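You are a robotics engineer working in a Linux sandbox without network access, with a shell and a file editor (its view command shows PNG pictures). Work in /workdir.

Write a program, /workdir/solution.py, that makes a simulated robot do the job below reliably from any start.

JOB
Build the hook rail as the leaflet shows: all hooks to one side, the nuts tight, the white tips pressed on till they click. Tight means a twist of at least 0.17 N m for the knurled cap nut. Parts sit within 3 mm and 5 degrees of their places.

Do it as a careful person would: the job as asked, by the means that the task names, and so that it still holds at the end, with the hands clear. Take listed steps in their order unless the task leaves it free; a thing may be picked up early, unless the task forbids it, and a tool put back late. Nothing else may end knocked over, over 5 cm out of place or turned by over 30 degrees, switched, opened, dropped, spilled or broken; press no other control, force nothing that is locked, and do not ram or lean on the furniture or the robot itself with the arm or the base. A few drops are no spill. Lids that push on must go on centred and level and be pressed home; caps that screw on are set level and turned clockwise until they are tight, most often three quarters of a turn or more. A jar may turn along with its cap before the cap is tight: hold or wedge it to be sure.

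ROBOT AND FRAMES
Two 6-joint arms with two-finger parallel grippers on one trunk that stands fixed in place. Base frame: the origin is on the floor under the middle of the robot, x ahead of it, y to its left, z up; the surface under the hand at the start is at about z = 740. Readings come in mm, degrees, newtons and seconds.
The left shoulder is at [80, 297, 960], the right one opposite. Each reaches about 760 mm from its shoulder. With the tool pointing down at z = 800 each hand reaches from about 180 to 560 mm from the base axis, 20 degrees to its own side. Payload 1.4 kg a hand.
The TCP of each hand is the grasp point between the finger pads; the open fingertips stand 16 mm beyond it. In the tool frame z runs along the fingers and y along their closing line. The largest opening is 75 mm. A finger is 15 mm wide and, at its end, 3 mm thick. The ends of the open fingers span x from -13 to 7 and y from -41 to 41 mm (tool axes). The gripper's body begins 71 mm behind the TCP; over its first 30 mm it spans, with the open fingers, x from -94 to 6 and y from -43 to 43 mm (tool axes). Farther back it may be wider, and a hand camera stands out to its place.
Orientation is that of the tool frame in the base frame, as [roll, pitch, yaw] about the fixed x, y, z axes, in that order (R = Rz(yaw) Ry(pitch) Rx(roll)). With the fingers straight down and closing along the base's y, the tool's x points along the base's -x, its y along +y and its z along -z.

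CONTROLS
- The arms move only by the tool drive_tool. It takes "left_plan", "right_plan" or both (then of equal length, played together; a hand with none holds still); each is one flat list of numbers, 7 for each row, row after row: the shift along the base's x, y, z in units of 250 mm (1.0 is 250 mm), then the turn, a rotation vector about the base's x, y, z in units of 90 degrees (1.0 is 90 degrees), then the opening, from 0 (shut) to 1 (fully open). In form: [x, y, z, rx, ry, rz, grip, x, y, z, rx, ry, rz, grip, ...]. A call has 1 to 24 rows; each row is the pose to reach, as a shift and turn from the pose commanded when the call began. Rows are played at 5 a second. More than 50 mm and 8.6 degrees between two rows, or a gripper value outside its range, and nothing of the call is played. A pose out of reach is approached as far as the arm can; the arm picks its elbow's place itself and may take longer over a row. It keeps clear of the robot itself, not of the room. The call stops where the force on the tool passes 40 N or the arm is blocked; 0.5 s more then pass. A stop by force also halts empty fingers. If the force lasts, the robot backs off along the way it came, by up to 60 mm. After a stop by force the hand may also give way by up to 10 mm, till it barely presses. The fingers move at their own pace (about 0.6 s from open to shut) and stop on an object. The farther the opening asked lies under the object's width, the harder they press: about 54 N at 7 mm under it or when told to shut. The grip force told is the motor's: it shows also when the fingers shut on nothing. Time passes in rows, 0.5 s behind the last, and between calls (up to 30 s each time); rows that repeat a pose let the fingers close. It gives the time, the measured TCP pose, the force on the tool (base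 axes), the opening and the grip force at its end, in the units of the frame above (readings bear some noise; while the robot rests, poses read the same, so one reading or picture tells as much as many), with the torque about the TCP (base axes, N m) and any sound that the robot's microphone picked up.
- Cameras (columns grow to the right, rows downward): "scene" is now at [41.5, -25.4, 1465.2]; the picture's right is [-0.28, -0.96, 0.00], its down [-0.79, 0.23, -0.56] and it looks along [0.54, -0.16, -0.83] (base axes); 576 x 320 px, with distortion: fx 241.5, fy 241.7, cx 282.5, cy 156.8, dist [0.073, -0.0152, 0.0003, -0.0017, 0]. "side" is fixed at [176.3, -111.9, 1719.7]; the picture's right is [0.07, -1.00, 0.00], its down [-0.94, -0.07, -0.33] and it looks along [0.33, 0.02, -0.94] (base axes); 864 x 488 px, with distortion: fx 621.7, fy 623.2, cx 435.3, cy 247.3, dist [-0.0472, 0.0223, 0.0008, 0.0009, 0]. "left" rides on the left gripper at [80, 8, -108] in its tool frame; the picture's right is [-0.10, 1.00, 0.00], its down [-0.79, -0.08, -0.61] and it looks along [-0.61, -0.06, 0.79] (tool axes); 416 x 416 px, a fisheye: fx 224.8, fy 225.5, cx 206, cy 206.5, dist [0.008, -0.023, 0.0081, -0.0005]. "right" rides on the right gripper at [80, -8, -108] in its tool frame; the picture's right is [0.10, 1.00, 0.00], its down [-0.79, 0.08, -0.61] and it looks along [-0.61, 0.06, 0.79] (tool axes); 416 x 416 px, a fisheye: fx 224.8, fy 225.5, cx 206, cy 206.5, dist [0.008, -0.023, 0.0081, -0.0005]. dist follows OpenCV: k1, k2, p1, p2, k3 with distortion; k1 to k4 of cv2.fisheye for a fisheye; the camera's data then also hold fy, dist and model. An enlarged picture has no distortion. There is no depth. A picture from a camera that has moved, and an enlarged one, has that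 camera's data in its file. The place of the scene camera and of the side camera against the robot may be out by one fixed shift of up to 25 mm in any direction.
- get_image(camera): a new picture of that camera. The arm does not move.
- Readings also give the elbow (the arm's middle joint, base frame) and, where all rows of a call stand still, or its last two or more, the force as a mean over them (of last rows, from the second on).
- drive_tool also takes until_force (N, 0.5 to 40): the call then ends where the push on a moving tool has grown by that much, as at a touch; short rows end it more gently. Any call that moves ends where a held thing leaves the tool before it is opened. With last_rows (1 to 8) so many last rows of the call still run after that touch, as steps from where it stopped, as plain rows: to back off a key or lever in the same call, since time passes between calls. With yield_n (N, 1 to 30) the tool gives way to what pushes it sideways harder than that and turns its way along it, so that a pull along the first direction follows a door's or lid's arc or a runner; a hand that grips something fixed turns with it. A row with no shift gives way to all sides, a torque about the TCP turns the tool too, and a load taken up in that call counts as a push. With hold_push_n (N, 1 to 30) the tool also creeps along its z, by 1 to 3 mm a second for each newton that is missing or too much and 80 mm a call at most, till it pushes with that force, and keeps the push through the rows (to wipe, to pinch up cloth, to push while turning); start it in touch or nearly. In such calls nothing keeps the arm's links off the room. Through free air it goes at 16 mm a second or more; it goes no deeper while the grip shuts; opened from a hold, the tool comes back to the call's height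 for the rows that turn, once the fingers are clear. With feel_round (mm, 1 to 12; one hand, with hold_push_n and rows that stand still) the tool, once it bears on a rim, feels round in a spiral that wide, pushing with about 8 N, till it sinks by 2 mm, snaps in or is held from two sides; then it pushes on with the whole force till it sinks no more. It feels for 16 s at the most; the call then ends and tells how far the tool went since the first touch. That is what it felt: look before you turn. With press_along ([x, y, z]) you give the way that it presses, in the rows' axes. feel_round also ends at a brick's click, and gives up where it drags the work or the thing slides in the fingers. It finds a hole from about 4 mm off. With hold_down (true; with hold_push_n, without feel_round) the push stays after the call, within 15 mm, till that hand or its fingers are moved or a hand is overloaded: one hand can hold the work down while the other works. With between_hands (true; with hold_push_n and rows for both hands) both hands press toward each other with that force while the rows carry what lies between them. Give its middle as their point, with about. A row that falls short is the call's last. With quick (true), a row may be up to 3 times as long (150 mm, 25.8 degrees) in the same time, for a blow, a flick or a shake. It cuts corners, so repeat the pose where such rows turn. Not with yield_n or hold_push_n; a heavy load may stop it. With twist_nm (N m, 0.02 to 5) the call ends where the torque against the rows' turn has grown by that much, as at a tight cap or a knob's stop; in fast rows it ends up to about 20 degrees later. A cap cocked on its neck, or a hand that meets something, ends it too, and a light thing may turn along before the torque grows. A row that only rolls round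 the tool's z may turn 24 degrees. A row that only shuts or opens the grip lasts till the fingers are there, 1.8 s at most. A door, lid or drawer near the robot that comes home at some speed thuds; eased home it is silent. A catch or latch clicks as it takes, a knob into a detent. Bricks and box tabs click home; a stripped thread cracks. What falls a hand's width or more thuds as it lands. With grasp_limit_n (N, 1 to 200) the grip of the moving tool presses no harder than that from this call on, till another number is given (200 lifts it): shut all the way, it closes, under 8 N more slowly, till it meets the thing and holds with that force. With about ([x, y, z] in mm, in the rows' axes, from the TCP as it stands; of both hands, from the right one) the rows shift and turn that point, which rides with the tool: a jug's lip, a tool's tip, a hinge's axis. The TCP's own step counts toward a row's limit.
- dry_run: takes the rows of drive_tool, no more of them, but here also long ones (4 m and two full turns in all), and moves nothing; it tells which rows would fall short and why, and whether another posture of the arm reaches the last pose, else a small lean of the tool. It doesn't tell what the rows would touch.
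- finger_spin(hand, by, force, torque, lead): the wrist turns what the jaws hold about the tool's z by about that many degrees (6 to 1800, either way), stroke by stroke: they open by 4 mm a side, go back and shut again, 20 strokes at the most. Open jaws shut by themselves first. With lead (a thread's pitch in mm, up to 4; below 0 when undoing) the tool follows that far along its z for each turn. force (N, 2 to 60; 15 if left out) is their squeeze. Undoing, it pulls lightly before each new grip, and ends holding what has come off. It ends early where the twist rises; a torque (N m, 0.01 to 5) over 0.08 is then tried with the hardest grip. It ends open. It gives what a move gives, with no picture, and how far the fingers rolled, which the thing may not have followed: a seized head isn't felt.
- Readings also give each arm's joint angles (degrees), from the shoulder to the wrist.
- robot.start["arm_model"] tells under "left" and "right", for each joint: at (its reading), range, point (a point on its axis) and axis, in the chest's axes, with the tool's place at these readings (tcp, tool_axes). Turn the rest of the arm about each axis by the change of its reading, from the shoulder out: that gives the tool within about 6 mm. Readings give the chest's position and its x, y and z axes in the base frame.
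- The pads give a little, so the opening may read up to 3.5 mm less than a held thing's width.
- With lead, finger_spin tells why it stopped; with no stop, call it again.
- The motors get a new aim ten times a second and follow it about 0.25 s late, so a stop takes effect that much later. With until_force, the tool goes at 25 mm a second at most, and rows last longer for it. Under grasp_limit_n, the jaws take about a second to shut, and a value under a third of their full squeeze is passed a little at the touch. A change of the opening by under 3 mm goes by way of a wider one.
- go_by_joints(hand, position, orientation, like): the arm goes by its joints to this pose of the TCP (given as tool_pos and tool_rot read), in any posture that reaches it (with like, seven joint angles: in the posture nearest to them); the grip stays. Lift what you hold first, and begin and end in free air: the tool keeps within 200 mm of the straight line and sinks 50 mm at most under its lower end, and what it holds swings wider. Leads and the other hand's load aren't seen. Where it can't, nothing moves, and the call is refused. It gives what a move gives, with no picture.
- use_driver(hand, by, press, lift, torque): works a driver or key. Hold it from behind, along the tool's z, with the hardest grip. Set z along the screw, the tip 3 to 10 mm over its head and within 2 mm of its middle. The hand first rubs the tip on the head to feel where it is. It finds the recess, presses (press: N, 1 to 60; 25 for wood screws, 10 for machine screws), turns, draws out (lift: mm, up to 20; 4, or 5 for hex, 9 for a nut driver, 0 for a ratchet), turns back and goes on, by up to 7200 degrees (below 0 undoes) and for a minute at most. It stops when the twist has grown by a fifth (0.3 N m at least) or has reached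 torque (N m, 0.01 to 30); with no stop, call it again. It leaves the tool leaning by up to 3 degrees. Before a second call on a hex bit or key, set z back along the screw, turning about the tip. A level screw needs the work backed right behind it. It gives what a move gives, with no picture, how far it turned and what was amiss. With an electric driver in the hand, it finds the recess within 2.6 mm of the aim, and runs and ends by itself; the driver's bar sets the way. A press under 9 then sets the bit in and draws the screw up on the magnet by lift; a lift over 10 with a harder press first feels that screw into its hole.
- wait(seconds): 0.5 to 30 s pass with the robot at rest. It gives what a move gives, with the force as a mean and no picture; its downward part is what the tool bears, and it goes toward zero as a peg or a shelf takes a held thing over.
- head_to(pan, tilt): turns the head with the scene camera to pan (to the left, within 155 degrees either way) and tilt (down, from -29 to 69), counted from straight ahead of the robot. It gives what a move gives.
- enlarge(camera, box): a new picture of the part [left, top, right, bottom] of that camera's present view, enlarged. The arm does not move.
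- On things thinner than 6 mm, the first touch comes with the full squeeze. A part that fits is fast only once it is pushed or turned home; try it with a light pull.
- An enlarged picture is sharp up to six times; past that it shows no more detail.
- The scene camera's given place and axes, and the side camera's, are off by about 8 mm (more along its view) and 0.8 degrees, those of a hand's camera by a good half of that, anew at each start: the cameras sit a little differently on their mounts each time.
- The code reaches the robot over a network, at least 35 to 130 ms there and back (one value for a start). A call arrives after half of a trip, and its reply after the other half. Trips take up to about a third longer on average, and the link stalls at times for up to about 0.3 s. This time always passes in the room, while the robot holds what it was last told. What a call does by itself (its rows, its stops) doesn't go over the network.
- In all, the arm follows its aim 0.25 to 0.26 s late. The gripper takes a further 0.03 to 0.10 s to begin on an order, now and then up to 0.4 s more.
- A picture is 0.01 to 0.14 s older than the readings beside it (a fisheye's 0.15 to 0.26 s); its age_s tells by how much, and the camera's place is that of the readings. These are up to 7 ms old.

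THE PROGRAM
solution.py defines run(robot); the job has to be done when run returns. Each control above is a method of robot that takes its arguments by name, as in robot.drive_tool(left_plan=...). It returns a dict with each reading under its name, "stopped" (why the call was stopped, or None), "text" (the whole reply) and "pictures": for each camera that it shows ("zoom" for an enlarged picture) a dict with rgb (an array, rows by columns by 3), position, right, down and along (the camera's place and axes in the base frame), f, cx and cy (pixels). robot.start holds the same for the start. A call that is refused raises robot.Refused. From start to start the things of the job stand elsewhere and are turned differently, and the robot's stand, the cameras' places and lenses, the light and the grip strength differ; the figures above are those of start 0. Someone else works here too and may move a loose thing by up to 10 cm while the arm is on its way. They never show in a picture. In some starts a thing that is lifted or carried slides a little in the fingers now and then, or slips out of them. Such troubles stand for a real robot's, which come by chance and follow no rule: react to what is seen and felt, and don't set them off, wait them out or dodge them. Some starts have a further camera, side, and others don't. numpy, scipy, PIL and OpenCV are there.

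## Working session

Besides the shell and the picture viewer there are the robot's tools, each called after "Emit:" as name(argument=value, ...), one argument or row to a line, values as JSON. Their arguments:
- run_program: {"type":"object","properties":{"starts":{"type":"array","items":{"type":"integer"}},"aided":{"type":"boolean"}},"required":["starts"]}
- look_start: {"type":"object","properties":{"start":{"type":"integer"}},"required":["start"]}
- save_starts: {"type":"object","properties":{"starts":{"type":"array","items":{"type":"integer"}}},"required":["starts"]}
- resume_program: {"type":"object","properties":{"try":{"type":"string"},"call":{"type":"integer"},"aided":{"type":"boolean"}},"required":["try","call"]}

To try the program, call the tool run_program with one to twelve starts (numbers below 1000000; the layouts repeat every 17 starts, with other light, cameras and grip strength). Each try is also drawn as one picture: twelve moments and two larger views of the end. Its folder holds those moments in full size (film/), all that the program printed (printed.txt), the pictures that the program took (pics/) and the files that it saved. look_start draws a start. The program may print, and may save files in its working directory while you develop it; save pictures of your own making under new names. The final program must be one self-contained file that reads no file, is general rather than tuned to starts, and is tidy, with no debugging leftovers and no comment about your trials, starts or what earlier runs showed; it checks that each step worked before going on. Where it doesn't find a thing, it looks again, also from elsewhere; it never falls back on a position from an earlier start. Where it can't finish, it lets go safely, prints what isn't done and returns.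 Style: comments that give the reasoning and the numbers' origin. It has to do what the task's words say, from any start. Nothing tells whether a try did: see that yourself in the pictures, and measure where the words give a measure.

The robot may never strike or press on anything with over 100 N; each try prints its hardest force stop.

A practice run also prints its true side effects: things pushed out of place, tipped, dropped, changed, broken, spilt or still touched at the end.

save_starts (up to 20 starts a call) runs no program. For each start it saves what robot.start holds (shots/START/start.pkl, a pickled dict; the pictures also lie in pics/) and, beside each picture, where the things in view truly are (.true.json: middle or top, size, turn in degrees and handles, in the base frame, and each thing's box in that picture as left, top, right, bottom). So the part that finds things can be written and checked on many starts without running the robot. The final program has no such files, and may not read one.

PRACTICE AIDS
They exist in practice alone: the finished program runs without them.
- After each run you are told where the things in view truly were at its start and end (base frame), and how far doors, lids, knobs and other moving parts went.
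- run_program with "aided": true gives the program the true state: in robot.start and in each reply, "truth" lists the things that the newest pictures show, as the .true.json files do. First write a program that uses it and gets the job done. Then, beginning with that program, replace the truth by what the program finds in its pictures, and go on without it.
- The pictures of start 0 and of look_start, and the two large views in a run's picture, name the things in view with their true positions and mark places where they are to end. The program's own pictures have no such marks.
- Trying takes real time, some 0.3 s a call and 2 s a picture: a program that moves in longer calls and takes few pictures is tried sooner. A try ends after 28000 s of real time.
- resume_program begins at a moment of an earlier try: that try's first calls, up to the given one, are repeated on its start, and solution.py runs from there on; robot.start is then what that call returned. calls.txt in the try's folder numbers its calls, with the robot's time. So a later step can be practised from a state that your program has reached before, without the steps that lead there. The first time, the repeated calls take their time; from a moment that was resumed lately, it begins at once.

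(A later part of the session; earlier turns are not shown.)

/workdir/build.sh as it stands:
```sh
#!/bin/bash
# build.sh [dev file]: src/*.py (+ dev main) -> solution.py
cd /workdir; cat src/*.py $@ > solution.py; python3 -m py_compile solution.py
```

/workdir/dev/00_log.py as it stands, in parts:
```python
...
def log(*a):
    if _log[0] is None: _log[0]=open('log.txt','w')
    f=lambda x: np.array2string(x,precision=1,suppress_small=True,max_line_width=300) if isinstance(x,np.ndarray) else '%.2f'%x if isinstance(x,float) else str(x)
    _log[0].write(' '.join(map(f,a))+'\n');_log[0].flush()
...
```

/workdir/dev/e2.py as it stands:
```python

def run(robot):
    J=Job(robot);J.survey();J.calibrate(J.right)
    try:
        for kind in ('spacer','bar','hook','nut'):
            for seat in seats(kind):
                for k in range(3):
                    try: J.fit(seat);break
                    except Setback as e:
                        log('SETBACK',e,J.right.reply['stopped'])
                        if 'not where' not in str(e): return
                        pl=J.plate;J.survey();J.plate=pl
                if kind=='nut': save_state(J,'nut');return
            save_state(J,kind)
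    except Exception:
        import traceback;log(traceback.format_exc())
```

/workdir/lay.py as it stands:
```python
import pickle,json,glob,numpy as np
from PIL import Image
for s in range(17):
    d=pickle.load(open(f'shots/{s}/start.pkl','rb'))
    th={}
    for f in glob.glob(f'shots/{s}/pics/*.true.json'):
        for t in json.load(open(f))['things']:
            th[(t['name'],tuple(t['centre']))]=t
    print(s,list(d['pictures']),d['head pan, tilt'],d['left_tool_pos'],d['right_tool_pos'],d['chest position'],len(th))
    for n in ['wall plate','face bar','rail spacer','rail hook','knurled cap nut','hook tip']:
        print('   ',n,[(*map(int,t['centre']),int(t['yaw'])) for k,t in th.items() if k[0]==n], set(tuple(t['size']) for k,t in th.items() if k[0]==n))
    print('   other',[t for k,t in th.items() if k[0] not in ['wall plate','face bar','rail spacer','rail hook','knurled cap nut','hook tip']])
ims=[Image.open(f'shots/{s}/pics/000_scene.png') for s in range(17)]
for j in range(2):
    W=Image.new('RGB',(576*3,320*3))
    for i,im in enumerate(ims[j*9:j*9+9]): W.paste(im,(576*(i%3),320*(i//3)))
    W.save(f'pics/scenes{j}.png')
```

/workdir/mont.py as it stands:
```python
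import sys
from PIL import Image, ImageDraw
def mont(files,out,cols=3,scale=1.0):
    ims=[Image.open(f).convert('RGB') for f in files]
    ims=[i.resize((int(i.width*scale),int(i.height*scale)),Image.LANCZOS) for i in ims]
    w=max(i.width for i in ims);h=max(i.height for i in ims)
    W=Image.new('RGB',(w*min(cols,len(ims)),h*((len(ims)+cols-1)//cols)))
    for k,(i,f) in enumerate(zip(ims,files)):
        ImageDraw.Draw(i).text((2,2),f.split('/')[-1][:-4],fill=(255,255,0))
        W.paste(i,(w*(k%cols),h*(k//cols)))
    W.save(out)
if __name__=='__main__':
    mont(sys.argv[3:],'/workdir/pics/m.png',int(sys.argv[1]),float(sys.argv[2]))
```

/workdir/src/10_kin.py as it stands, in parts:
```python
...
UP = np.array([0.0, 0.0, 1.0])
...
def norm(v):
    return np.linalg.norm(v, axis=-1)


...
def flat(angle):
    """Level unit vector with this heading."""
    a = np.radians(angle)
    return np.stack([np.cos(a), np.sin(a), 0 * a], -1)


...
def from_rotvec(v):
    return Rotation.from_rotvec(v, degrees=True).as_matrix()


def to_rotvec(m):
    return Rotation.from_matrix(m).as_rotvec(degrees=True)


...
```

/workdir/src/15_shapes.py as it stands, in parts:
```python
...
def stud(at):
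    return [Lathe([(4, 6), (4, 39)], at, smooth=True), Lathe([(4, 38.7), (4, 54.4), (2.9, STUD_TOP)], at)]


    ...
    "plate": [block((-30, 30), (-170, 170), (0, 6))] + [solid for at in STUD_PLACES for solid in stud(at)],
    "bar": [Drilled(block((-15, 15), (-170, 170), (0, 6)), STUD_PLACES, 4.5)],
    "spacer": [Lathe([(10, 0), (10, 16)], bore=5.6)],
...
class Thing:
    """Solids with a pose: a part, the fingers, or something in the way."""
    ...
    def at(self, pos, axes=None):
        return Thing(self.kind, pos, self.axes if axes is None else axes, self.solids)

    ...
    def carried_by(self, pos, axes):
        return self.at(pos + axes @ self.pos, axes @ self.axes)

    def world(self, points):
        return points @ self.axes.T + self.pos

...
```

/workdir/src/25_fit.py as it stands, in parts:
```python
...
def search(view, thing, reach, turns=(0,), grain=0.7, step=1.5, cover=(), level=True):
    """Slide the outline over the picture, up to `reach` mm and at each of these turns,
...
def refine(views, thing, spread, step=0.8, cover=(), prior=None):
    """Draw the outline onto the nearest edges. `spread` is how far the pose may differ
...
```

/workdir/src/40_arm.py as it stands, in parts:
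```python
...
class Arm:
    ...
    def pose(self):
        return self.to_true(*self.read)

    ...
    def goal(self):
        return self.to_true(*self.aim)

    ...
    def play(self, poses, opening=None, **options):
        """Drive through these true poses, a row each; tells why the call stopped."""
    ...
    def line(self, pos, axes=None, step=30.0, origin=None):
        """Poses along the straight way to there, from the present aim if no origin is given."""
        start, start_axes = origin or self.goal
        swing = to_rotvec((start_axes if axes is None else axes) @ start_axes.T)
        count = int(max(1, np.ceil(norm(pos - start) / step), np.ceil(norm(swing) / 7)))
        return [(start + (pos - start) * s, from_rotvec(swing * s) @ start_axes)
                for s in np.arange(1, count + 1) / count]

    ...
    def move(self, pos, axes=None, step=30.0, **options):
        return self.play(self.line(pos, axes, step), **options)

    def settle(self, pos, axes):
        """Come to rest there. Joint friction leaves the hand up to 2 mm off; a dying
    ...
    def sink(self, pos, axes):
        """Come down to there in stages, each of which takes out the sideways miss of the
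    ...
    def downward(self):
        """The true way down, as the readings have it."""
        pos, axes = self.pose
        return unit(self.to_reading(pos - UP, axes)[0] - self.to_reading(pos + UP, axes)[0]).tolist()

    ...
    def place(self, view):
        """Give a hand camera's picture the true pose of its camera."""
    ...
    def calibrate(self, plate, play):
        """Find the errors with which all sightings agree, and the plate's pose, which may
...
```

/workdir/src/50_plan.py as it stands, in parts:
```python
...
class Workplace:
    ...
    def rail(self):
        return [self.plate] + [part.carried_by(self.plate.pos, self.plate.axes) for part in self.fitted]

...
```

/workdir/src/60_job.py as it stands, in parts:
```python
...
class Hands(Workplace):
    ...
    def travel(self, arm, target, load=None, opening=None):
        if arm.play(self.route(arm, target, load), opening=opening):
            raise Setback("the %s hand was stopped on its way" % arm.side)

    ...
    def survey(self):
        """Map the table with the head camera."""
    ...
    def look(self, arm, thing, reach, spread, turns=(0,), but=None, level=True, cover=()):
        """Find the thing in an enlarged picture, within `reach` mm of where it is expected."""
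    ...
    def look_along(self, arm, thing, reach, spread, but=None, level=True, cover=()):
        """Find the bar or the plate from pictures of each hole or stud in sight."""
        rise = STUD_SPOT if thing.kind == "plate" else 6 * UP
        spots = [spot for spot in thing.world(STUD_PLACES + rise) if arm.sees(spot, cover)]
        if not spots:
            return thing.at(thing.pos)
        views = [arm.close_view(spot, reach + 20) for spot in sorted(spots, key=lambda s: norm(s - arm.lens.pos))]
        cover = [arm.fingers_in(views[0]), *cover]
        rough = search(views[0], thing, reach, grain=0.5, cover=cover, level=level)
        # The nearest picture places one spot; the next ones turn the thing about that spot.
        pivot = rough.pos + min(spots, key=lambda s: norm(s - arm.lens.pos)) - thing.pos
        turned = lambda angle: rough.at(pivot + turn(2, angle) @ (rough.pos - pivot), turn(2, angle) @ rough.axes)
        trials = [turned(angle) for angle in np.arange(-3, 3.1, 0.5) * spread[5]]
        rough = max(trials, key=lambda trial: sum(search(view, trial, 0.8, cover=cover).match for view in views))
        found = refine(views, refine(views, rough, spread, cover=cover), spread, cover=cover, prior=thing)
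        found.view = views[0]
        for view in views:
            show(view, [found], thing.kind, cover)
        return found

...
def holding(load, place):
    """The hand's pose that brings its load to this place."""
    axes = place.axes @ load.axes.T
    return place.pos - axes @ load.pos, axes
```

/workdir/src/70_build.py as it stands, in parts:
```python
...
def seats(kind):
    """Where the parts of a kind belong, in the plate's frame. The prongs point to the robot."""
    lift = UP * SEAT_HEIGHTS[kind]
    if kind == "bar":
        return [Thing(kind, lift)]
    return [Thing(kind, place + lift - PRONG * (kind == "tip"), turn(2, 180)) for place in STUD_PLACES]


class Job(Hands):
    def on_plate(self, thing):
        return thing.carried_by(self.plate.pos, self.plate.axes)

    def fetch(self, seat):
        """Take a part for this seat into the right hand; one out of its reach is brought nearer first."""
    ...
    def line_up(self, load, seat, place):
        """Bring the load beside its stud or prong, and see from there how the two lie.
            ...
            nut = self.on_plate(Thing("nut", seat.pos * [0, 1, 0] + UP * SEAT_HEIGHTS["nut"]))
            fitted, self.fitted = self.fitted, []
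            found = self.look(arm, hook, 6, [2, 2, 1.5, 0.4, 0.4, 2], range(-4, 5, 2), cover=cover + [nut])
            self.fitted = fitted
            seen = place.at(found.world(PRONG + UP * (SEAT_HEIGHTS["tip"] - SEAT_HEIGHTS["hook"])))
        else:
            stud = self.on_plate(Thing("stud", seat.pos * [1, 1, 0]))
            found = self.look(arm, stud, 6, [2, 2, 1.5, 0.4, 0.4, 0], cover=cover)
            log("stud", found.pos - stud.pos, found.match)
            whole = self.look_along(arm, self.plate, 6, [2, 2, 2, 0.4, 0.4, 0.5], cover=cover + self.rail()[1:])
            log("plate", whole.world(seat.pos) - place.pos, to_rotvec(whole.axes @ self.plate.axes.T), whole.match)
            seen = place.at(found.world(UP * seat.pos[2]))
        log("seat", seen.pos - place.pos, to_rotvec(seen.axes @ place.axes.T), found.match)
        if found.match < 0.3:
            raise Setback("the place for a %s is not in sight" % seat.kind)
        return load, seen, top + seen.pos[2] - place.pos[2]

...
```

View /workdir/pics/m.png

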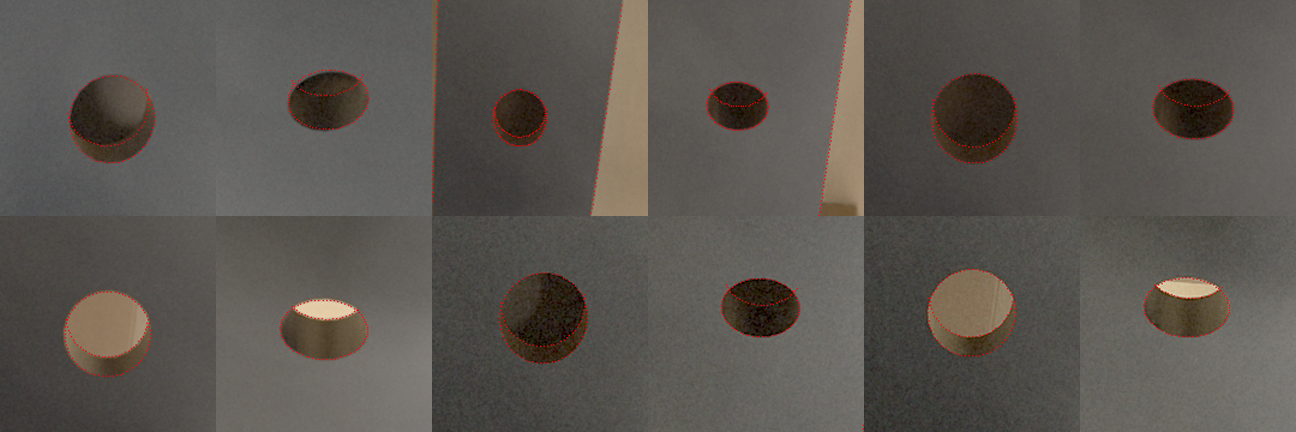

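```bash
cd /workdir && python3 - <<'EOF'
s=open('src/15_shapes.py').read()
s=s.replace("STUD_PLACES, 4.5)]","STUD_PLACES, 4.7)]")
open('src/15_shapes.py','w').write(s)
s=open('src/60_job.py').read()
a=s.index("        # The nearest picture places one spot");b=s.index("        found.view = views[0]")
s=s[:a]+'''        # The nearest picture places one spot; the others turn the thing about that spot:
        # on the table about the upright, in the hand about the closing line.
        pivot = rough.pos + min(spots, key=lambda s: norm(s - arm.lens.pos)) - thing.pos
        swings = from_rotvec(np.outer(np.arange(-6, 6.1, 0.5), UP / 2 if level else thing.axes[:, 0]))
        trials = [rough.at(pivot + swing @ (rough.pos - pivot), swing @ rough.axes) for swing in swings]
        if thing.kind == "bar":
            rough = max(trials, key=lambda trial: sum(search(view, trial, 0.8, cover=cover, level=False).match
                                                      for view in views[1:]))
        found = refine(views, refine(views, rough, spread, cover=cover), spread, cover=cover, prior=thing)
'''+s[b:]
s=s.replace('''        if thing.kind == "bar":
            rough = max''','''        if thing.kind == "bar" and len(views) > 1:
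            rough = max''')
open('src/60_job.py','w').write(s)
s=open('src/70_build.py').read()
s=s.replace('''            whole = self.look_along(arm, self.plate, 6, [2, 2, 2, 0.4, 0.4, 0.5], cover=cover + self.rail()[1:])
            log("plate", whole.world(seat.pos) - place.pos, to_rotvec(whole.axes @ self.plate.axes.T), whole.match)
''','').replace('''            log("stud", found.pos - stud.pos, found.match)
''','')
open('src/70_build.py','w').write(s)
EOF
./build.sh dev/00_log.py dev/e2.py
```

```text
(no output)
```

Emit:
run_program(
  starts=[1,3,0],
)

```text
start 1: the program ran to its end; ended at 284 s after 175 calls; force stops 0; side effects: hr hook3 is still touched; picture: runs/011_start1/film.png
truly, at the start (base frame, mm): wall plate middle [407.0, -201.0, 768.0], turned -89.0 degrees; face bar middle [483.0, -127.0, 757.0], turned -89.0 degrees; rail spacer middle [433.0, 20.0, 748.0], turned -17.0 degrees; rail hook middle [242.0, -442.0, 760.0], turned 63.0 degrees; rail spacer middle [548.0, -53.0, 748.0], turned -172.0 degrees; rail hook middle [492.0, -555.0, 760.0], turned -179.0 degrees; rail spacer middle [303.0, 52.0, 748.0], turned -90.0 degrees; rail hook middle [408.0, -443.0, 760.0], turned 168.0 degrees; rail spacer middle [470.0, 80.0, 748.0], turned 111.0 degrees; rail hook middle [239.0, -350.0, 760.0], turned -34.0 degrees; knurled cap nut middle [241.0, -71.0, 751.0], turned 38.0 degrees; hook tip middle [295.0, -113.0, 748.0], turned -74.0 degrees; knurled cap nut middle [600.0, 71.0, 751.0], turned -148.0 degrees; hook tip middle [190.0, -32.0, 748.0], turned -166.0 degrees; knurled cap nut middle [380.0, 220.0, 751.0], turned 11.0 degrees; hook tip middle [221.0, -525.0, 748.0], turned -110.0 degrees
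truly, at the end (base frame, mm): wall plate middle [407.0, -201.0, 768.0], turned -89.0 degrees; face bar middle [408.0, -201.0, 767.0], turned -89.0 degrees; rail spacer middle [407.0, -158.0, 756.0], turned -104.0 degrees; rail hook middle [242.0, -442.0, 760.0], turned 63.0 degrees; rail spacer middle [408.0, -243.0, 756.0], turned -81.0 degrees; rail hook middle [492.0, -555.0, 760.0], turned -179.0 degrees; rail spacer middle [406.0, -73.0, 756.0], turned -121.0 degrees; rail hook middle [408.0, -443.0, 760.0], turned 168.0 degrees; rail spacer middle [410.0, -328.0, 756.0], turned 172.0 degrees; rail hook middle [386.0, -74.0, 812.0], turned -89.0 degrees; knurled cap nut middle [241.0, -71.0, 751.0], turned 38.0 degrees; hook tip middle [295.0, -113.0, 748.0], turned -74.0 degrees; knurled cap nut middle [600.0, 71.0, 751.0], turned -148.0 degrees; hook tip middle [190.0, -32.0, 748.0], turned -166.0 degrees; knurled cap nut middle [380.0, 220.0, 751.0], turned 11.0 degrees; hook tip middle [221.0, -525.0, 748.0], turned -110.0 degrees

start 3: the program ran to its end; ended at 255 s after 159 calls; force stops 0; side effects: hr bar is still touched; picture: runs/011_start3/film.png
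truly, at the start (base frame, mm): wall plate middle [430.0, -150.0, 768.0], turned -90.0 degrees; face bar middle [521.0, -100.0, 757.0], turned -89.0 degrees; rail spacer middle [334.0, -41.0, 748.0], turned -64.0 degrees; rail hook middle [279.0, -348.0, 760.0], turned 92.0 degrees; rail spacer middle [376.0, 167.0, 748.0], turned -37.0 degrees; rail hook middle [594.0, -368.0, 760.0], turned 31.0 degrees; rail spacer middle [339.0, 122.0, 748.0], turned 76.0 degrees; rail hook middle [374.0, -564.0, 760.0], turned 117.0 degrees; rail spacer middle [589.0, 28.0, 748.0], turned 107.0 degrees; rail hook middle [557.0, -483.0, 760.0], turned -108.0 degrees; knurled cap nut middle [301.0, 61.0, 751.0], turned -91.0 degrees; hook tip middle [298.0, 118.0, 748.0], turned -134.0 degrees; knurled cap nut middle [548.0, 133.0, 751.0], turned 55.0 degrees; hook tip middle [230.0, -2.0, 748.0], turned 136.0 degrees; knurled cap nut middle [653.0, 90.0, 751.0], turned -38.0 degrees; hook tip middle [331.0, -103.0, 748.0], turned 135.0 degrees
truly, at the end (base frame, mm): wall plate middle [430.0, -150.0, 768.0], turned -90.0 degrees; face bar middle [430.0, -149.0, 783.0], turned -90.0 degrees; rail spacer middle [431.0, -22.0, 756.0], turned -74.0 degrees; rail hook middle [279.0, -348.0, 760.0], turned 92.0 degrees; rail spacer middle [431.0, -192.0, 756.0], turned 167.0 degrees; rail hook middle [594.0, -368.0, 760.0], turned 31.0 degrees; rail spacer middle [430.0, -107.0, 756.0], turned 127.0 degrees; rail hook middle [374.0, -564.0, 760.0], turned 117.0 degrees; rail spacer middle [431.0, -278.0, 756.0], turned 66.0 degrees; rail hook middle [557.0, -483.0, 760.0], turned -108.0 degrees; knurled cap nut middle [301.0, 61.0, 751.0], turned -91.0 degrees; hook tip middle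 [298.0, 118.0, 748.0], turned -134.0 degrees; knurled cap nut middle [548.0, 133.0, 751.0], turned 55.0 degrees; hook tip middle [230.0, -2.0, 748.0], turned 136.0 degrees; knurled cap nut middle [653.0, 90.0, 751.0], turned -38.0 degrees; hook tip middle [331.0, -103.0, 748.0], turned 135.0 degrees

start 0: the program ran to its end; ended at 159 s after 108 calls; force stops 0; side effects: hr spacer2 is still touched; picture: runs/011_start0/film.png
truly, at the start (base frame, mm): wall plate middle [487.0, -138.0, 768.0], turned -90.0 degrees; face bar middle [575.0, -70.0, 757.0], turned -81.0 degrees; rail spacer middle [523.0, 303.0, 748.0], turned -119.0 degrees; rail hook middle [403.0, -452.0, 760.0], turned -122.0 degrees; rail spacer middle [493.0, 129.0, 748.0], turned 161.0 degrees; rail hook middle [586.0, -410.0, 760.0], turned -82.0 degrees; rail spacer middle [556.0, 154.0, 748.0], turned 39.0 degrees; rail hook middle [341.0, -45.0, 760.0], turned -179.0 degrees; rail spacer middle [620.0, 281.0, 748.0], turned 179.0 degrees; rail hook middle [467.0, -377.0, 760.0], turned 100.0 degrees; knurled cap nut middle [711.0, 160.0, 751.0], turned 44.0 degrees; hook tip middle [293.0, -337.0, 748.0], turned 42.0 degrees; knurled cap nut middle [448.0, 168.0, 751.0], turned 7.0 degrees; hook tip middle [377.0, -276.0, 748.0], turned -166.0 degrees; knurled cap nut middle [443.0, 219.0, 751.0], turned 146.0 degrees; hook tip middle [276.0, 68.0, 748.0], turned -169.0 degrees
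truly, at the end (base frame, mm): wall plate middle [487.0, -138.0, 768.0], turned -90.0 degrees; face bar middle [575.0, -70.0, 757.0], turned -81.0 degrees; rail spacer middle [523.0, 303.0, 748.0], turned -119.0 degrees; rail hook middle [403.0, -452.0, 760.0], turned -122.0 degrees; rail spacer middle [487.0, -10.0, 756.0], turned 148.0 degrees; rail hook middle [586.0, -410.0, 760.0], turned -82.0 degrees; rail spacer middle [485.0, -96.0, 804.0], turned 88.0 degrees; rail hook middle [341.0, -45.0, 760.0], turned -179.0 degrees; rail spacer middle [620.0, 281.0, 748.0], turned 179.0 degrees; rail hook middle [467.0, -377.0, 760.0], turned 100.0 degrees; knurled cap nut middle [711.0, 160.0, 751.0], turned 44.0 degrees; hook tip middle [293.0, -337.0, 748.0], turned 42.0 degrees; knurled cap nut middle [448.0, 168.0, 751.0], turned 7.0 degrees; hook tip middle [377.0, -276.0, 748.0], turned -166.0 degrees; knurled cap nut middle [443.0, 219.0, 751.0], turned 146.0 degrees; hook tip middle [276.0, 68.0, 748.0], turned -169.0 degrees
```

```bash
cd /workdir; for s in 1 3 0; do echo "--- $s"; sed -n '/STATE spacer/,$p' runs/011_start$s/log.txt | grep -v "settle\|^look\|^shut\|sink" | cut -c1-150; done
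```

```text
--- 1
STATE spacer 199.40
== fetch bar 0 90 0 [ 463.2 -129.6  754. ] 1.23 199.40
held 29.60 [-1.7  0.1  1.4] [-0.2 -0.8  0. ] 0.71
held 29.60 [-0.   0.   0.2] [-0.4 -0.  -0. ] 0.64
seat [ 1.5 -1.2  0.1] [ 0.1  0.5 -0.3] 0.84
lower True left 2.61 entry 34.00 [-0.3  0.1  2.6] [0.2 0.8 0.5]
lower True left 2.51 [-0.2 -0.3  2.5] [1.8 1.2 2. ]
lower True left 2.42 [-0.3 -0.3  2.4] [1.7 1.1 4.3]
STATE bar 250.00
== fetch hook 0 180 0.00 [ 228.3 -338.7  740. ] -178.77 250.00
held 21.10 [-0.7  0.8 -0.9] [-1.4 -0.   0.5] 0.53
held 21.10 [ 0.3 -0.1 -0.2] [0.5 0.1 0.6] 0.64
seat [0.2 0.2 0.6] [0. 0. 0.] 0.81
lower True left 23.75 entry 32.00 [-0.5  0.4 23.7] [-1.2 -0.8  0.4]
lower True left 23.86 [-0.8  0.8 23.9] [-0.9 -1.   0.5]
lower True left 23.88 [-1.  -0.1 23.9] [-1.5 -0.2  0.2]
lower True left 23.69 [-0.9 -0.3 23.7] [-0.1  0.6  2. ]
SETBACK not seated stopped in row 3 (right hand): the force on the tool changed by as much as was asked; the commanded pose now lies on the row's line
--- 3
STATE spacer 194.50
== fetch bar 0 90 0 [ 524.6 -107.1  754. ] 0.10 194.50
held 29.50 [2.  0.2 0.8] [-0.9 -0.2  0.1] 0.99
held 29.50 [ 0.  0. -0.] [-0.2 -0.  -0.1] 0.91
seat [ 1.   0.  -0.4] [0.1 0.6 0. ] 0.86
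lower True left 33.30 entry 34.00 [ 0.2  0.9 33.3] [-2.1 -0.8 -0.1]
feel ['the right tool went since the first touch: [0.0, -0.4, -0.6]'] None left 31.70 [ 0.2 -0.3 31.7] [ 1.   2.  10.4]
lower True left 31.77 [-0.2 -1.7 31.8] [-1.2 -0.3  0. ]
lower True left 16.59 [-0.9 -0.9 16.6] [-2.9 -2.4 -0.7]
lower True left 16.62 [-0.8 -0.8 16.6] [-1.8 -1.9  1.5]
SETBACK not seated stopped in row 3 (right hand): the force on the tool changed by as much as was asked; the commanded pose now lies on the row's line
--- 0
```

```bash
cd /workdir && tail -18 runs/011_start0/log.txt | cut -c1-150; echo; grep -h "sink" runs/011_start1/log.txt | cut -c1-60|head -12; grep -h "^lower\|^feel" runs/011_start[13]/log.txt | cut -c1-100 | grep -v "entry 3" | head -14; ls -la --time-style=full-iso runs/011_start1/v000* runs/011_start1/log.txt runs/011_start1/film.png | cut -c30-; python3 mont.py 4 0.8 $(ls runs/011_start0/*.jpg | tail -2) $(ls runs/011_start1/*.jpg | tail -2)
```

```text
== fetch spacer 0 0.00 0.00 [ 361.5 -559.9  740. ] 19.65 127.30
  settle [ 2.1  1.2 -1.7] [ 0.  -0.4  0.1]
look spacer [-2.9 -1.4  0.5] 0.00 0.80
  settle [ 0.9  1.4 -0.8] [-0.1 -0.1  0. ]
look spacer [-0.5 -1.   0.4] 0.00 0.88
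shut 17.40 [ 1.5 -2.1  2.1] [ 0.6  0.6 -1.1]
held 17.60 [-0.3  0.   1.5] [-0.   1.4 -0.1] 0.93
  settle [1.8 0.7 0.7] [ 0.1 -0.4  0. ]
held 17.40 [-0.1  0.   0.1] [-0.1  0.  -0. ] 0.97
seat [ 0.5 -0.8 -0.4] [0. 0. 0.] 0.67
  settle [-0.9  0.  -1.5] [-0.1  0.2 -0.1]
  sink [-0.1  0.1 -0.1] [0.1 0.  0.1]
  sink [-0.  -0.6 -1.7] [-0.   0.1  0. ]
lower True left 46.91 entry 50.00 [ 0.4  0.8 46.9] [-3.7 -2.4 -0.7]
lower True left 47.71 [ 0.7  0.5 47.7] [-4.2 -2.1  0.2]
lower True left 47.43 [ 0.7  0.8 47.4] [-5.3 -1.9 -0.9]
lower True left 47.43 [ 0.5  0.2 47.4] [-4.6 -2.5 -0.5]
SETBACK not seated stopped in row 3 (right hand): the force on the tool changed by as much as was asked; the commanded pose now lies on the row's line

  sink [-1.2  0.4 -2.4] [0.  0.1 0.2]
  sink [-0.3 -0.1 -1.9] [0.  0.1 0.1]
  sink [ 0.5  0.8 -0.9] [-0.1 -0.1  0. ]
  sink [-0.3 -0.5 -0.9] [-0.1 -0.1 -0.1]
  sink [-0.5 -0.5 -1.1] [-0.1  0.1  0. ]
  sink [ 0.6  0.1 -1.5] [-0.2  0.2  0.1]
  sink [-0.1 -0.7 -1.2] [-0.2  0.2  0.2]
  sink [ 0.5 -0.4 -1.9] [-0.2  0.2  0.2]
  sink [-0.4 -1.  -0. ] [-0.1 -0.1 -0.1]
  sink [ 0.1 -0.1 -0.3] [-0.1 -0.1 -0. ]
  sink [ 0.6  0.3 -1.1] [ 0.2  0.2 -0.1]
  sink [ 0.  -0.5 -1.9] [ 0.1  0.2 -0.1]
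lower True left -0.05 entry 50.00 [ 0.2 -0.  -0. ] [ 0.2 -1.7  1.2]
lower True left 0.38 entry 50.00 [0.5 0.3 0.4] [-0.2  1.3  3. ]
lower True left 0.45 entry 50.00 [0.2 1.  0.4] [-0.6  0.   1.6]
lower False left -0.79 entry 50.00 [ 0.1  0.5 -0.8] [-0.8  0.3  8.2]
lower True left 2.51 [-0.2 -0.3  2.5] [1.8 1.2 2. ]
lower True left 2.42 [-0.3 -0.3  2.4] [1.7 1.1 4.3]
lower True left 23.86 [-0.8  0.8 23.9] [-0.9 -1.   0.5]
lower True left 23.88 [-1.  -0.1 23.9] [-1.5 -0.2  0.2]
lower True left 23.69 [-0.9 -0.3 23.7] [-0.1  0.6  2. ]
lower False left -1.84 entry 50.00 [ 0.4 -0.5 -1.8] [-2.   0.3  3. ]
lower False left -1.27 entry 50.00 [-0.3 -0.1 -1.3] [-2.8 -1.4  5.7]
lower False left -1.14 entry 50.00 [ 0.  -0.6 -1.1] [0.  0.6 5.6]
lower True left 2.59 entry 50.00 [ 0.2 -0.3  2.6] [-1.7  0.3  2.8]
lower True left 2.47 [0.2 0.1 2.5] [-3.1  0.   4.7]
449 1970-01-01 00:00:00.000000000 +0000 runs/011_start1/film.png
311 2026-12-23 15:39:16.252405351 +0000 runs/011_start1/log.txt
447 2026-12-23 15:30:33.658150224 +0000 runs/011_start1/v000_fingers.jpg
197 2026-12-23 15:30:33.658707095 +0000 runs/011_start1/v000_fingers.pkl
```

View /workdir/pics/m.png

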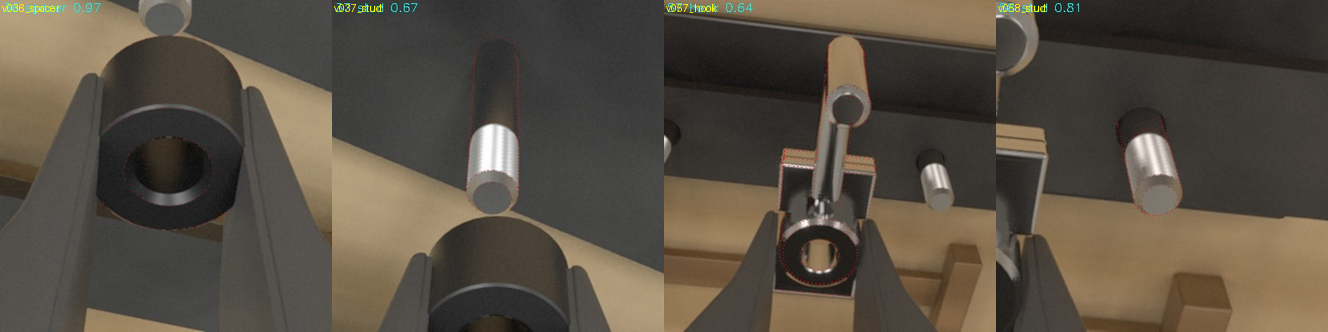

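```bash
cd /workdir && cat > dev/e4.py <<'EOF'

def run(robot):
    import time
    try:
        kind={-24:'spacer',-17:'hook',-28:'nut',-14:'bar'}[round(robot.start['head pan, tilt'][0])]
        J=Job(robot);J.survey();log('cpu',time.process_time());J.calibrate(J.right);A=J.right;log('cpu',time.process_time())
        seat=seats(kind)[0 if kind=='bar' else 2]
        grip,load,place=J.fetch(seat);log('cpu',time.process_time())
        if kind=='spacer':
            stud=J.on_plate(Thing('stud',seat.pos*[1,1,0]));pos,axes=holding(load,place.at(np.r_[place.pos[:2],816]))
            J.travel(A,(pos,axes),load)
            for d in ([0,10,0],[0,-10,0],[0,10,0],[0,-10,0],[10,0,0],[-10,0,0],[0,0,10],[0,0,-10]):
                A.play(A.line(pos+d,axes)+A.line(pos,axes,3.,(pos+d,axes)));f=J.look(A,stud,6,[2,2,.01,.01,.01,0],cover=[load.carried_by(*A.pose)]);log('play',d,f.pos-stud.pos,f.match)
            for d in ([0,35,0],[0,-35,0],[25,0,0],[-25,0,0],[0,0,25]):
                A.settle(pos+d,axes);f=J.look(A,stud,6,[2,2,.01,.01,.01,0],cover=[load.carried_by(*A.pose)]);log('reckon',d,f.pos-stud.pos,f.match)
        load,place,top=J.line_up(load,seat,place);log('cpu',time.process_time())
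        entry=top-place.pos[2]-4*(kind=='hook');left=lambda:load.carried_by(*A.pose).pos-place.pos-UP*entry
        for strat in ('none','feel','spiral'):
            for ang in (0,90,180,270):
                off=flat(ang+0.)*(1.2 if strat=='none' else 2.5)
                pos,axes=holding(load,place);pos=pos+off+UP*entry
                trim=A.sink(pos+5*UP,axes);t=A.reply['time_s']
                st=A.move(pos+trim-14*UP,axes,step=3.,until_force=5);log(strat,ang,'first',bool(st),left(),A.force)
                if strat=='feel' and left()[2]>-8:
                    A.play([A.goal]*2,hold_push_n=8,feel_round=3.5,press_along=A.downward());log('   ',left(),A.force,A.reply['time_s']-t)
                if strat=='spiral':
                    for r0,r1 in ((1,2),(2,3),(3,4)):
                        if left()[2]<-8: break
                        c=A.goal[0]
                        A.play([(c+flat(45.*k)*(r0+(r1-r0)*k/12),axes) for k in range(12)]+[(c,axes)],hold_push_n=4,press_along=A.downward());log('   ',left(),A.force,A.reply['time_s']-t)
                here=A.pose[0];A.aim=A.read;A.move(np.r_[here[:2],pos[2]+16],axes,step=5.)
                if ang in (90,270):
                    if strat!='none': load,place,top=J.line_up(load,seat,place)
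    except Exception:
        import traceback;log(traceback.format_exc())
EOF
python3 lay.py 2>/dev/null | grep "^[0-9]" | cut -c1-60; ./build.sh dev/00_log.py dev/e4.py
```

```text
0 ['scene', 'right', 'left', 'side'] [-16.2, 55.8] [354.5, 2
1 ['scene', 'right', 'left', 'side'] [-23.6, 61.9] [317.9, 1
2 ['scene', 'right', 'left', 'side'] [-1.5, 61.1] [351.8, 17
3 ['scene', 'right', 'left', 'side'] [-17.1, 62.1] [309.4, 1
4 ['scene', 'right', 'left', 'side'] [-37.4, 63.2] [295.3, 4
5 ['scene', 'right', 'left', 'side'] [-18.6, 62.2] [320.7, 9
6 ['scene', 'right', 'left', 'side'] [-27.9, 63.6] [270.5, 4
7 ['scene', 'right', 'left', 'side'] [-29.1, 60.3] [300.2, 1
8 ['scene', 'right', 'left', 'side'] [-14.0, 63.2] [355.4, 2
9 ['scene', 'right', 'left', 'side'] [-3.5, 51.9] [358.0, 16
10 ['scene', 'right', 'left', 'side'] [-35.1, 68.4] [354.4, 
11 ['scene', 'right', 'left', 'side'] [-16.7, 59.3] [322.7, 
12 ['scene', 'right', 'left', 'side'] [-13.7, 64.9] [266.9, 
13 ['scene', 'right', 'left', 'side'] [-10.5, 62.7] [317.2, 
14 ['scene', 'right', 'left', 'side'] [-14.9, 61.0] [291.1, 
15 ['scene', 'right', 'left', 'side'] [-7.4, 59.2] [269.2, 5
16 ['scene', 'right', 'left', 'side'] [-12.0, 59.8] [312.1, 
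```

Emit:
run_program(
  starts=[1,3,6,8],
)

```text
start 1: the program ran to its end; ended at 311 s after 175 calls; force stops 0; side effects: hr spacer2 is still touched; picture: runs/012_start1/film.png
truly, at the start (base frame, mm): wall plate middle [407.0, -201.0, 768.0], turned -89.0 degrees; face bar middle [483.0, -127.0, 757.0], turned -89.0 degrees; rail spacer middle [433.0, 20.0, 748.0], turned -17.0 degrees; rail hook middle [242.0, -442.0, 760.0], turned 63.0 degrees; rail spacer middle [548.0, -53.0, 748.0], turned -172.0 degrees; rail hook middle [492.0, -555.0, 760.0], turned -179.0 degrees; rail spacer middle [303.0, 52.0, 748.0], turned -90.0 degrees; rail hook middle [408.0, -443.0, 760.0], turned 168.0 degrees; rail spacer middle [470.0, 80.0, 748.0], turned 111.0 degrees; rail hook middle [239.0, -350.0, 760.0], turned -34.0 degrees; knurled cap nut middle [241.0, -71.0, 751.0], turned 38.0 degrees; hook tip middle [295.0, -113.0, 748.0], turned -74.0 degrees; knurled cap nut middle [600.0, 71.0, 751.0], turned -148.0 degrees; hook tip middle [190.0, -32.0, 748.0], turned -166.0 degrees; knurled cap nut middle [380.0, 220.0, 751.0], turned 11.0 degrees; hook tip middle [221.0, -525.0, 748.0], turned -110.0 degrees
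truly, at the end (base frame, mm): wall plate middle [410.0, -199.0, 768.0], turned -89.0 degrees; face bar middle [483.0, -127.0, 757.0], turned -89.0 degrees; rail spacer middle [433.0, 20.0, 748.0], turned -17.0 degrees; rail hook middle [242.0, -442.0, 760.0], turned 63.0 degrees; rail spacer middle [548.0, -53.0, 748.0], turned -172.0 degrees; rail hook middle [492.0, -555.0, 760.0], turned -179.0 degrees; rail spacer middle [411.0, -242.0, 820.0], turned -146.0 degrees; rail hook middle [408.0, -443.0, 760.0], turned 168.0 degrees; rail spacer middle [470.0, 80.0, 748.0], turned 111.0 degrees; rail hook middle [239.0, -350.0, 760.0], turned -34.0 degrees; knurled cap nut middle [241.0, -71.0, 751.0], turned 38.0 degrees; hook tip middle [295.0, -113.0, 748.0], turned -74.0 degrees; knurled cap nut middle [600.0, 71.0, 751.0], turned -148.0 degrees; hook tip middle [190.0, -32.0, 748.0], turned -166.0 degrees; knurled cap nut middle [380.0, 220.0, 751.0], turned 11.0 degrees; hook tip middle [221.0, -525.0, 748.0], turned -110.0 degrees

start 3: the program ran to its end; ended at 108 s after 58 calls; force stops 0; side effects: hr hook0 is still touched; picture: runs/012_start3/film.png
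truly, at the start (base frame, mm): wall plate middle [430.0, -150.0, 768.0], turned -90.0 degrees; face bar middle [521.0, -100.0, 757.0], turned -89.0 degrees; rail spacer middle [334.0, -41.0, 748.0], turned -64.0 degrees; rail hook middle [279.0, -348.0, 760.0], turned 92.0 degrees; rail spacer middle [376.0, 167.0, 748.0], turned -37.0 degrees; rail hook middle [594.0, -368.0, 760.0], turned 31.0 degrees; rail spacer middle [339.0, 122.0, 748.0], turned 76.0 degrees; rail hook middle [374.0, -564.0, 760.0], turned 117.0 degrees; rail spacer middle [589.0, 28.0, 748.0], turned 107.0 degrees; rail hook middle [557.0, -483.0, 760.0], turned -108.0 degrees; knurled cap nut middle [301.0, 61.0, 751.0], turned -91.0 degrees; hook tip middle [298.0, 118.0, 748.0], turned -134.0 degrees; knurled cap nut middle [548.0, 133.0, 751.0], turned 55.0 degrees; hook tip middle [230.0, -2.0, 748.0], turned 136.0 degrees; knurled cap nut middle [653.0, 90.0, 751.0], turned -38.0 degrees; hook tip middle [331.0, -103.0, 748.0], turned 135.0 degrees
truly, at the end (base frame, mm): wall plate middle [430.0, -150.0, 768.0], turned -90.0 degrees; face bar middle [521.0, -100.0, 757.0], turned -89.0 degrees; rail spacer middle [334.0, -41.0, 748.0], turned -64.0 degrees; rail hook middle [279.0, -348.0, 760.0], turned 92.0 degrees; rail spacer middle [376.0, 167.0, 748.0], turned -37.0 degrees; rail hook middle [594.0, -368.0, 760.0], turned 31.0 degrees; rail spacer middle [339.0, 122.0, 748.0], turned 76.0 degrees; rail hook middle [374.0, -564.0, 760.0], turned 117.0 degrees; rail spacer middle [589.0, 28.0, 748.0], turned 107.0 degrees; rail hook middle [557.0, -483.0, 760.0], turned -108.0 degrees; knurled cap nut middle [301.0, 61.0, 751.0], turned -91.0 degrees; hook tip middle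 [298.0, 118.0, 748.0], turned -134.0 degrees; knurled cap nut middle [548.0, 133.0, 751.0], turned 55.0 degrees; hook tip middle [230.0, -2.0, 748.0], turned 136.0 degrees; knurled cap nut middle [653.0, 90.0, 751.0], turned -38.0 degrees; hook tip middle [331.0, -103.0, 748.0], turned 135.0 degrees

start 6: the program ran to its end; ended at 245 s after 137 calls; force stops 0; side effects: hr nut1 is still touched; picture: runs/012_start6/film.png
truly, at the start (base frame, mm): wall plate middle [378.0, -151.0, 768.0], turned -86.0 degrees; face bar middle [479.0, -123.0, 757.0], turned -89.0 degrees; rail spacer middle [343.0, 198.0, 748.0], turned -132.0 degrees; rail hook middle [435.0, -437.0, 760.0], turned -25.0 degrees; rail spacer middle [236.0, -114.0, 748.0], turned 135.0 degrees; rail hook middle [266.0, -366.0, 760.0], turned -94.0 degrees; rail spacer middle [459.0, 133.0, 748.0], turned -31.0 degrees; rail hook middle [541.0, -300.0, 760.0], turned -19.0 degrees; rail spacer middle [548.0, -124.0, 748.0], turned -79.0 degrees; rail hook middle [265.0, -496.0, 760.0], turned 70.0 degrees; knurled cap nut middle [240.0, -64.0, 751.0], turned -73.0 degrees; hook tip middle [257.0, -408.0, 748.0], turned 27.0 degrees; knurled cap nut middle [284.0, -183.0, 751.0], turned -150.0 degrees; hook tip middle [219.0, 9.0, 748.0], turned 129.0 degrees; knurled cap nut middle [344.0, 75.0, 751.0], turned -67.0 degrees; hook tip middle [403.0, 102.0, 748.0], turned 90.0 degrees
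truly, at the end (base frame, mm): wall plate middle [387.0, -149.0, 768.0], turned -85.0 degrees; face bar middle [479.0, -123.0, 757.0], turned -89.0 degrees; rail spacer middle [343.0, 198.0, 748.0], turned -132.0 degrees; rail hook middle [435.0, -437.0, 760.0], turned -25.0 degrees; rail spacer middle [236.0, -114.0, 748.0], turned 135.0 degrees; rail hook middle [266.0, -366.0, 760.0], turned -94.0 degrees; rail spacer middle [459.0, 133.0, 748.0], turned -31.0 degrees; rail hook middle [541.0, -300.0, 760.0], turned -19.0 degrees; rail spacer middle [548.0, -124.0, 748.0], turned -79.0 degrees; rail hook middle [265.0, -496.0, 760.0], turned 70.0 degrees; knurled cap nut middle [240.0, -64.0, 751.0], turned -73.0 degrees; hook tip middle [257.0, -408.0, 748.0], turned 27.0 degrees; knurled cap nut middle [383.0, -192.0, 823.0], turned -164.0 degrees; hook tip middle [219.0, 9.0, 748.0], turned 129.0 degrees; knurled cap nut middle [344.0, 75.0, 751.0], turned -67.0 degrees; hook tip middle [403.0, 102.0, 748.0], turned 90.0 degrees

start 8: the program ran to its end; ended at 302 s after 170 calls; force stops 0; side effects: hr bar is still touched; picture: runs/012_start8/film.png
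truly, at the start (base frame, mm): wall plate middle [431.0, -71.0, 768.0], turned -86.0 degrees; face bar middle [544.0, -72.0, 757.0], turned -91.0 degrees; rail spacer middle [227.0, 171.0, 748.0], turned -32.0 degrees; rail hook middle [369.0, -444.0, 760.0], turned -74.0 degrees; rail spacer middle [479.0, 195.0, 748.0], turned -173.0 degrees; rail hook middle [432.0, -314.0, 760.0], turned 101.0 degrees; rail spacer middle [585.0, 149.0, 748.0], turned -16.0 degrees; rail hook middle [317.0, -211.0, 760.0], turned 114.0 degrees; rail spacer middle [606.0, 88.0, 748.0], turned 61.0 degrees; rail hook middle [573.0, -360.0, 760.0], turned 77.0 degrees; knurled cap nut middle [565.0, 308.0, 751.0], turned 154.0 degrees; hook tip middle [275.0, 132.0, 748.0], turned 88.0 degrees; knurled cap nut middle [497.0, 315.0, 751.0], turned -175.0 degrees; hook tip middle [374.0, 196.0, 748.0], turned -175.0 degrees; knurled cap nut middle [286.0, -129.0, 751.0], turned 156.0 degrees; hook tip middle [373.0, -361.0, 748.0], turned -90.0 degrees
truly, at the end (base frame, mm): wall plate middle [431.0, -71.0, 768.0], turned -86.0 degrees; face bar middle [393.0, -72.0, 810.0], turned -85.0 degrees; rail spacer middle [227.0, 171.0, 748.0], turned -32.0 degrees; rail hook middle [369.0, -444.0, 760.0], turned -74.0 degrees; rail spacer middle [479.0, 195.0, 748.0], turned -173.0 degrees; rail hook middle [432.0, -314.0, 760.0], turned 101.0 degrees; rail spacer middle [585.0, 149.0, 748.0], turned -16.0 degrees; rail hook middle [317.0, -211.0, 760.0], turned 114.0 degrees; rail spacer middle [606.0, 88.0, 748.0], turned 61.0 degrees; rail hook middle [573.0, -360.0, 760.0], turned 77.0 degrees; knurled cap nut middle [565.0, 308.0, 751.0], turned 154.0 degrees; hook tip middle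 [275.0, 132.0, 748.0], turned 88.0 degrees; knurled cap nut middle [497.0, 315.0, 751.0], turned -175.0 degrees; hook tip middle [374.0, 196.0, 748.0], turned -175.0 degrees; knurled cap nut middle [286.0, -129.0, 751.0], turned 156.0 degrees; hook tip middle [373.0, -361.0, 748.0], turned -90.0 degrees
```

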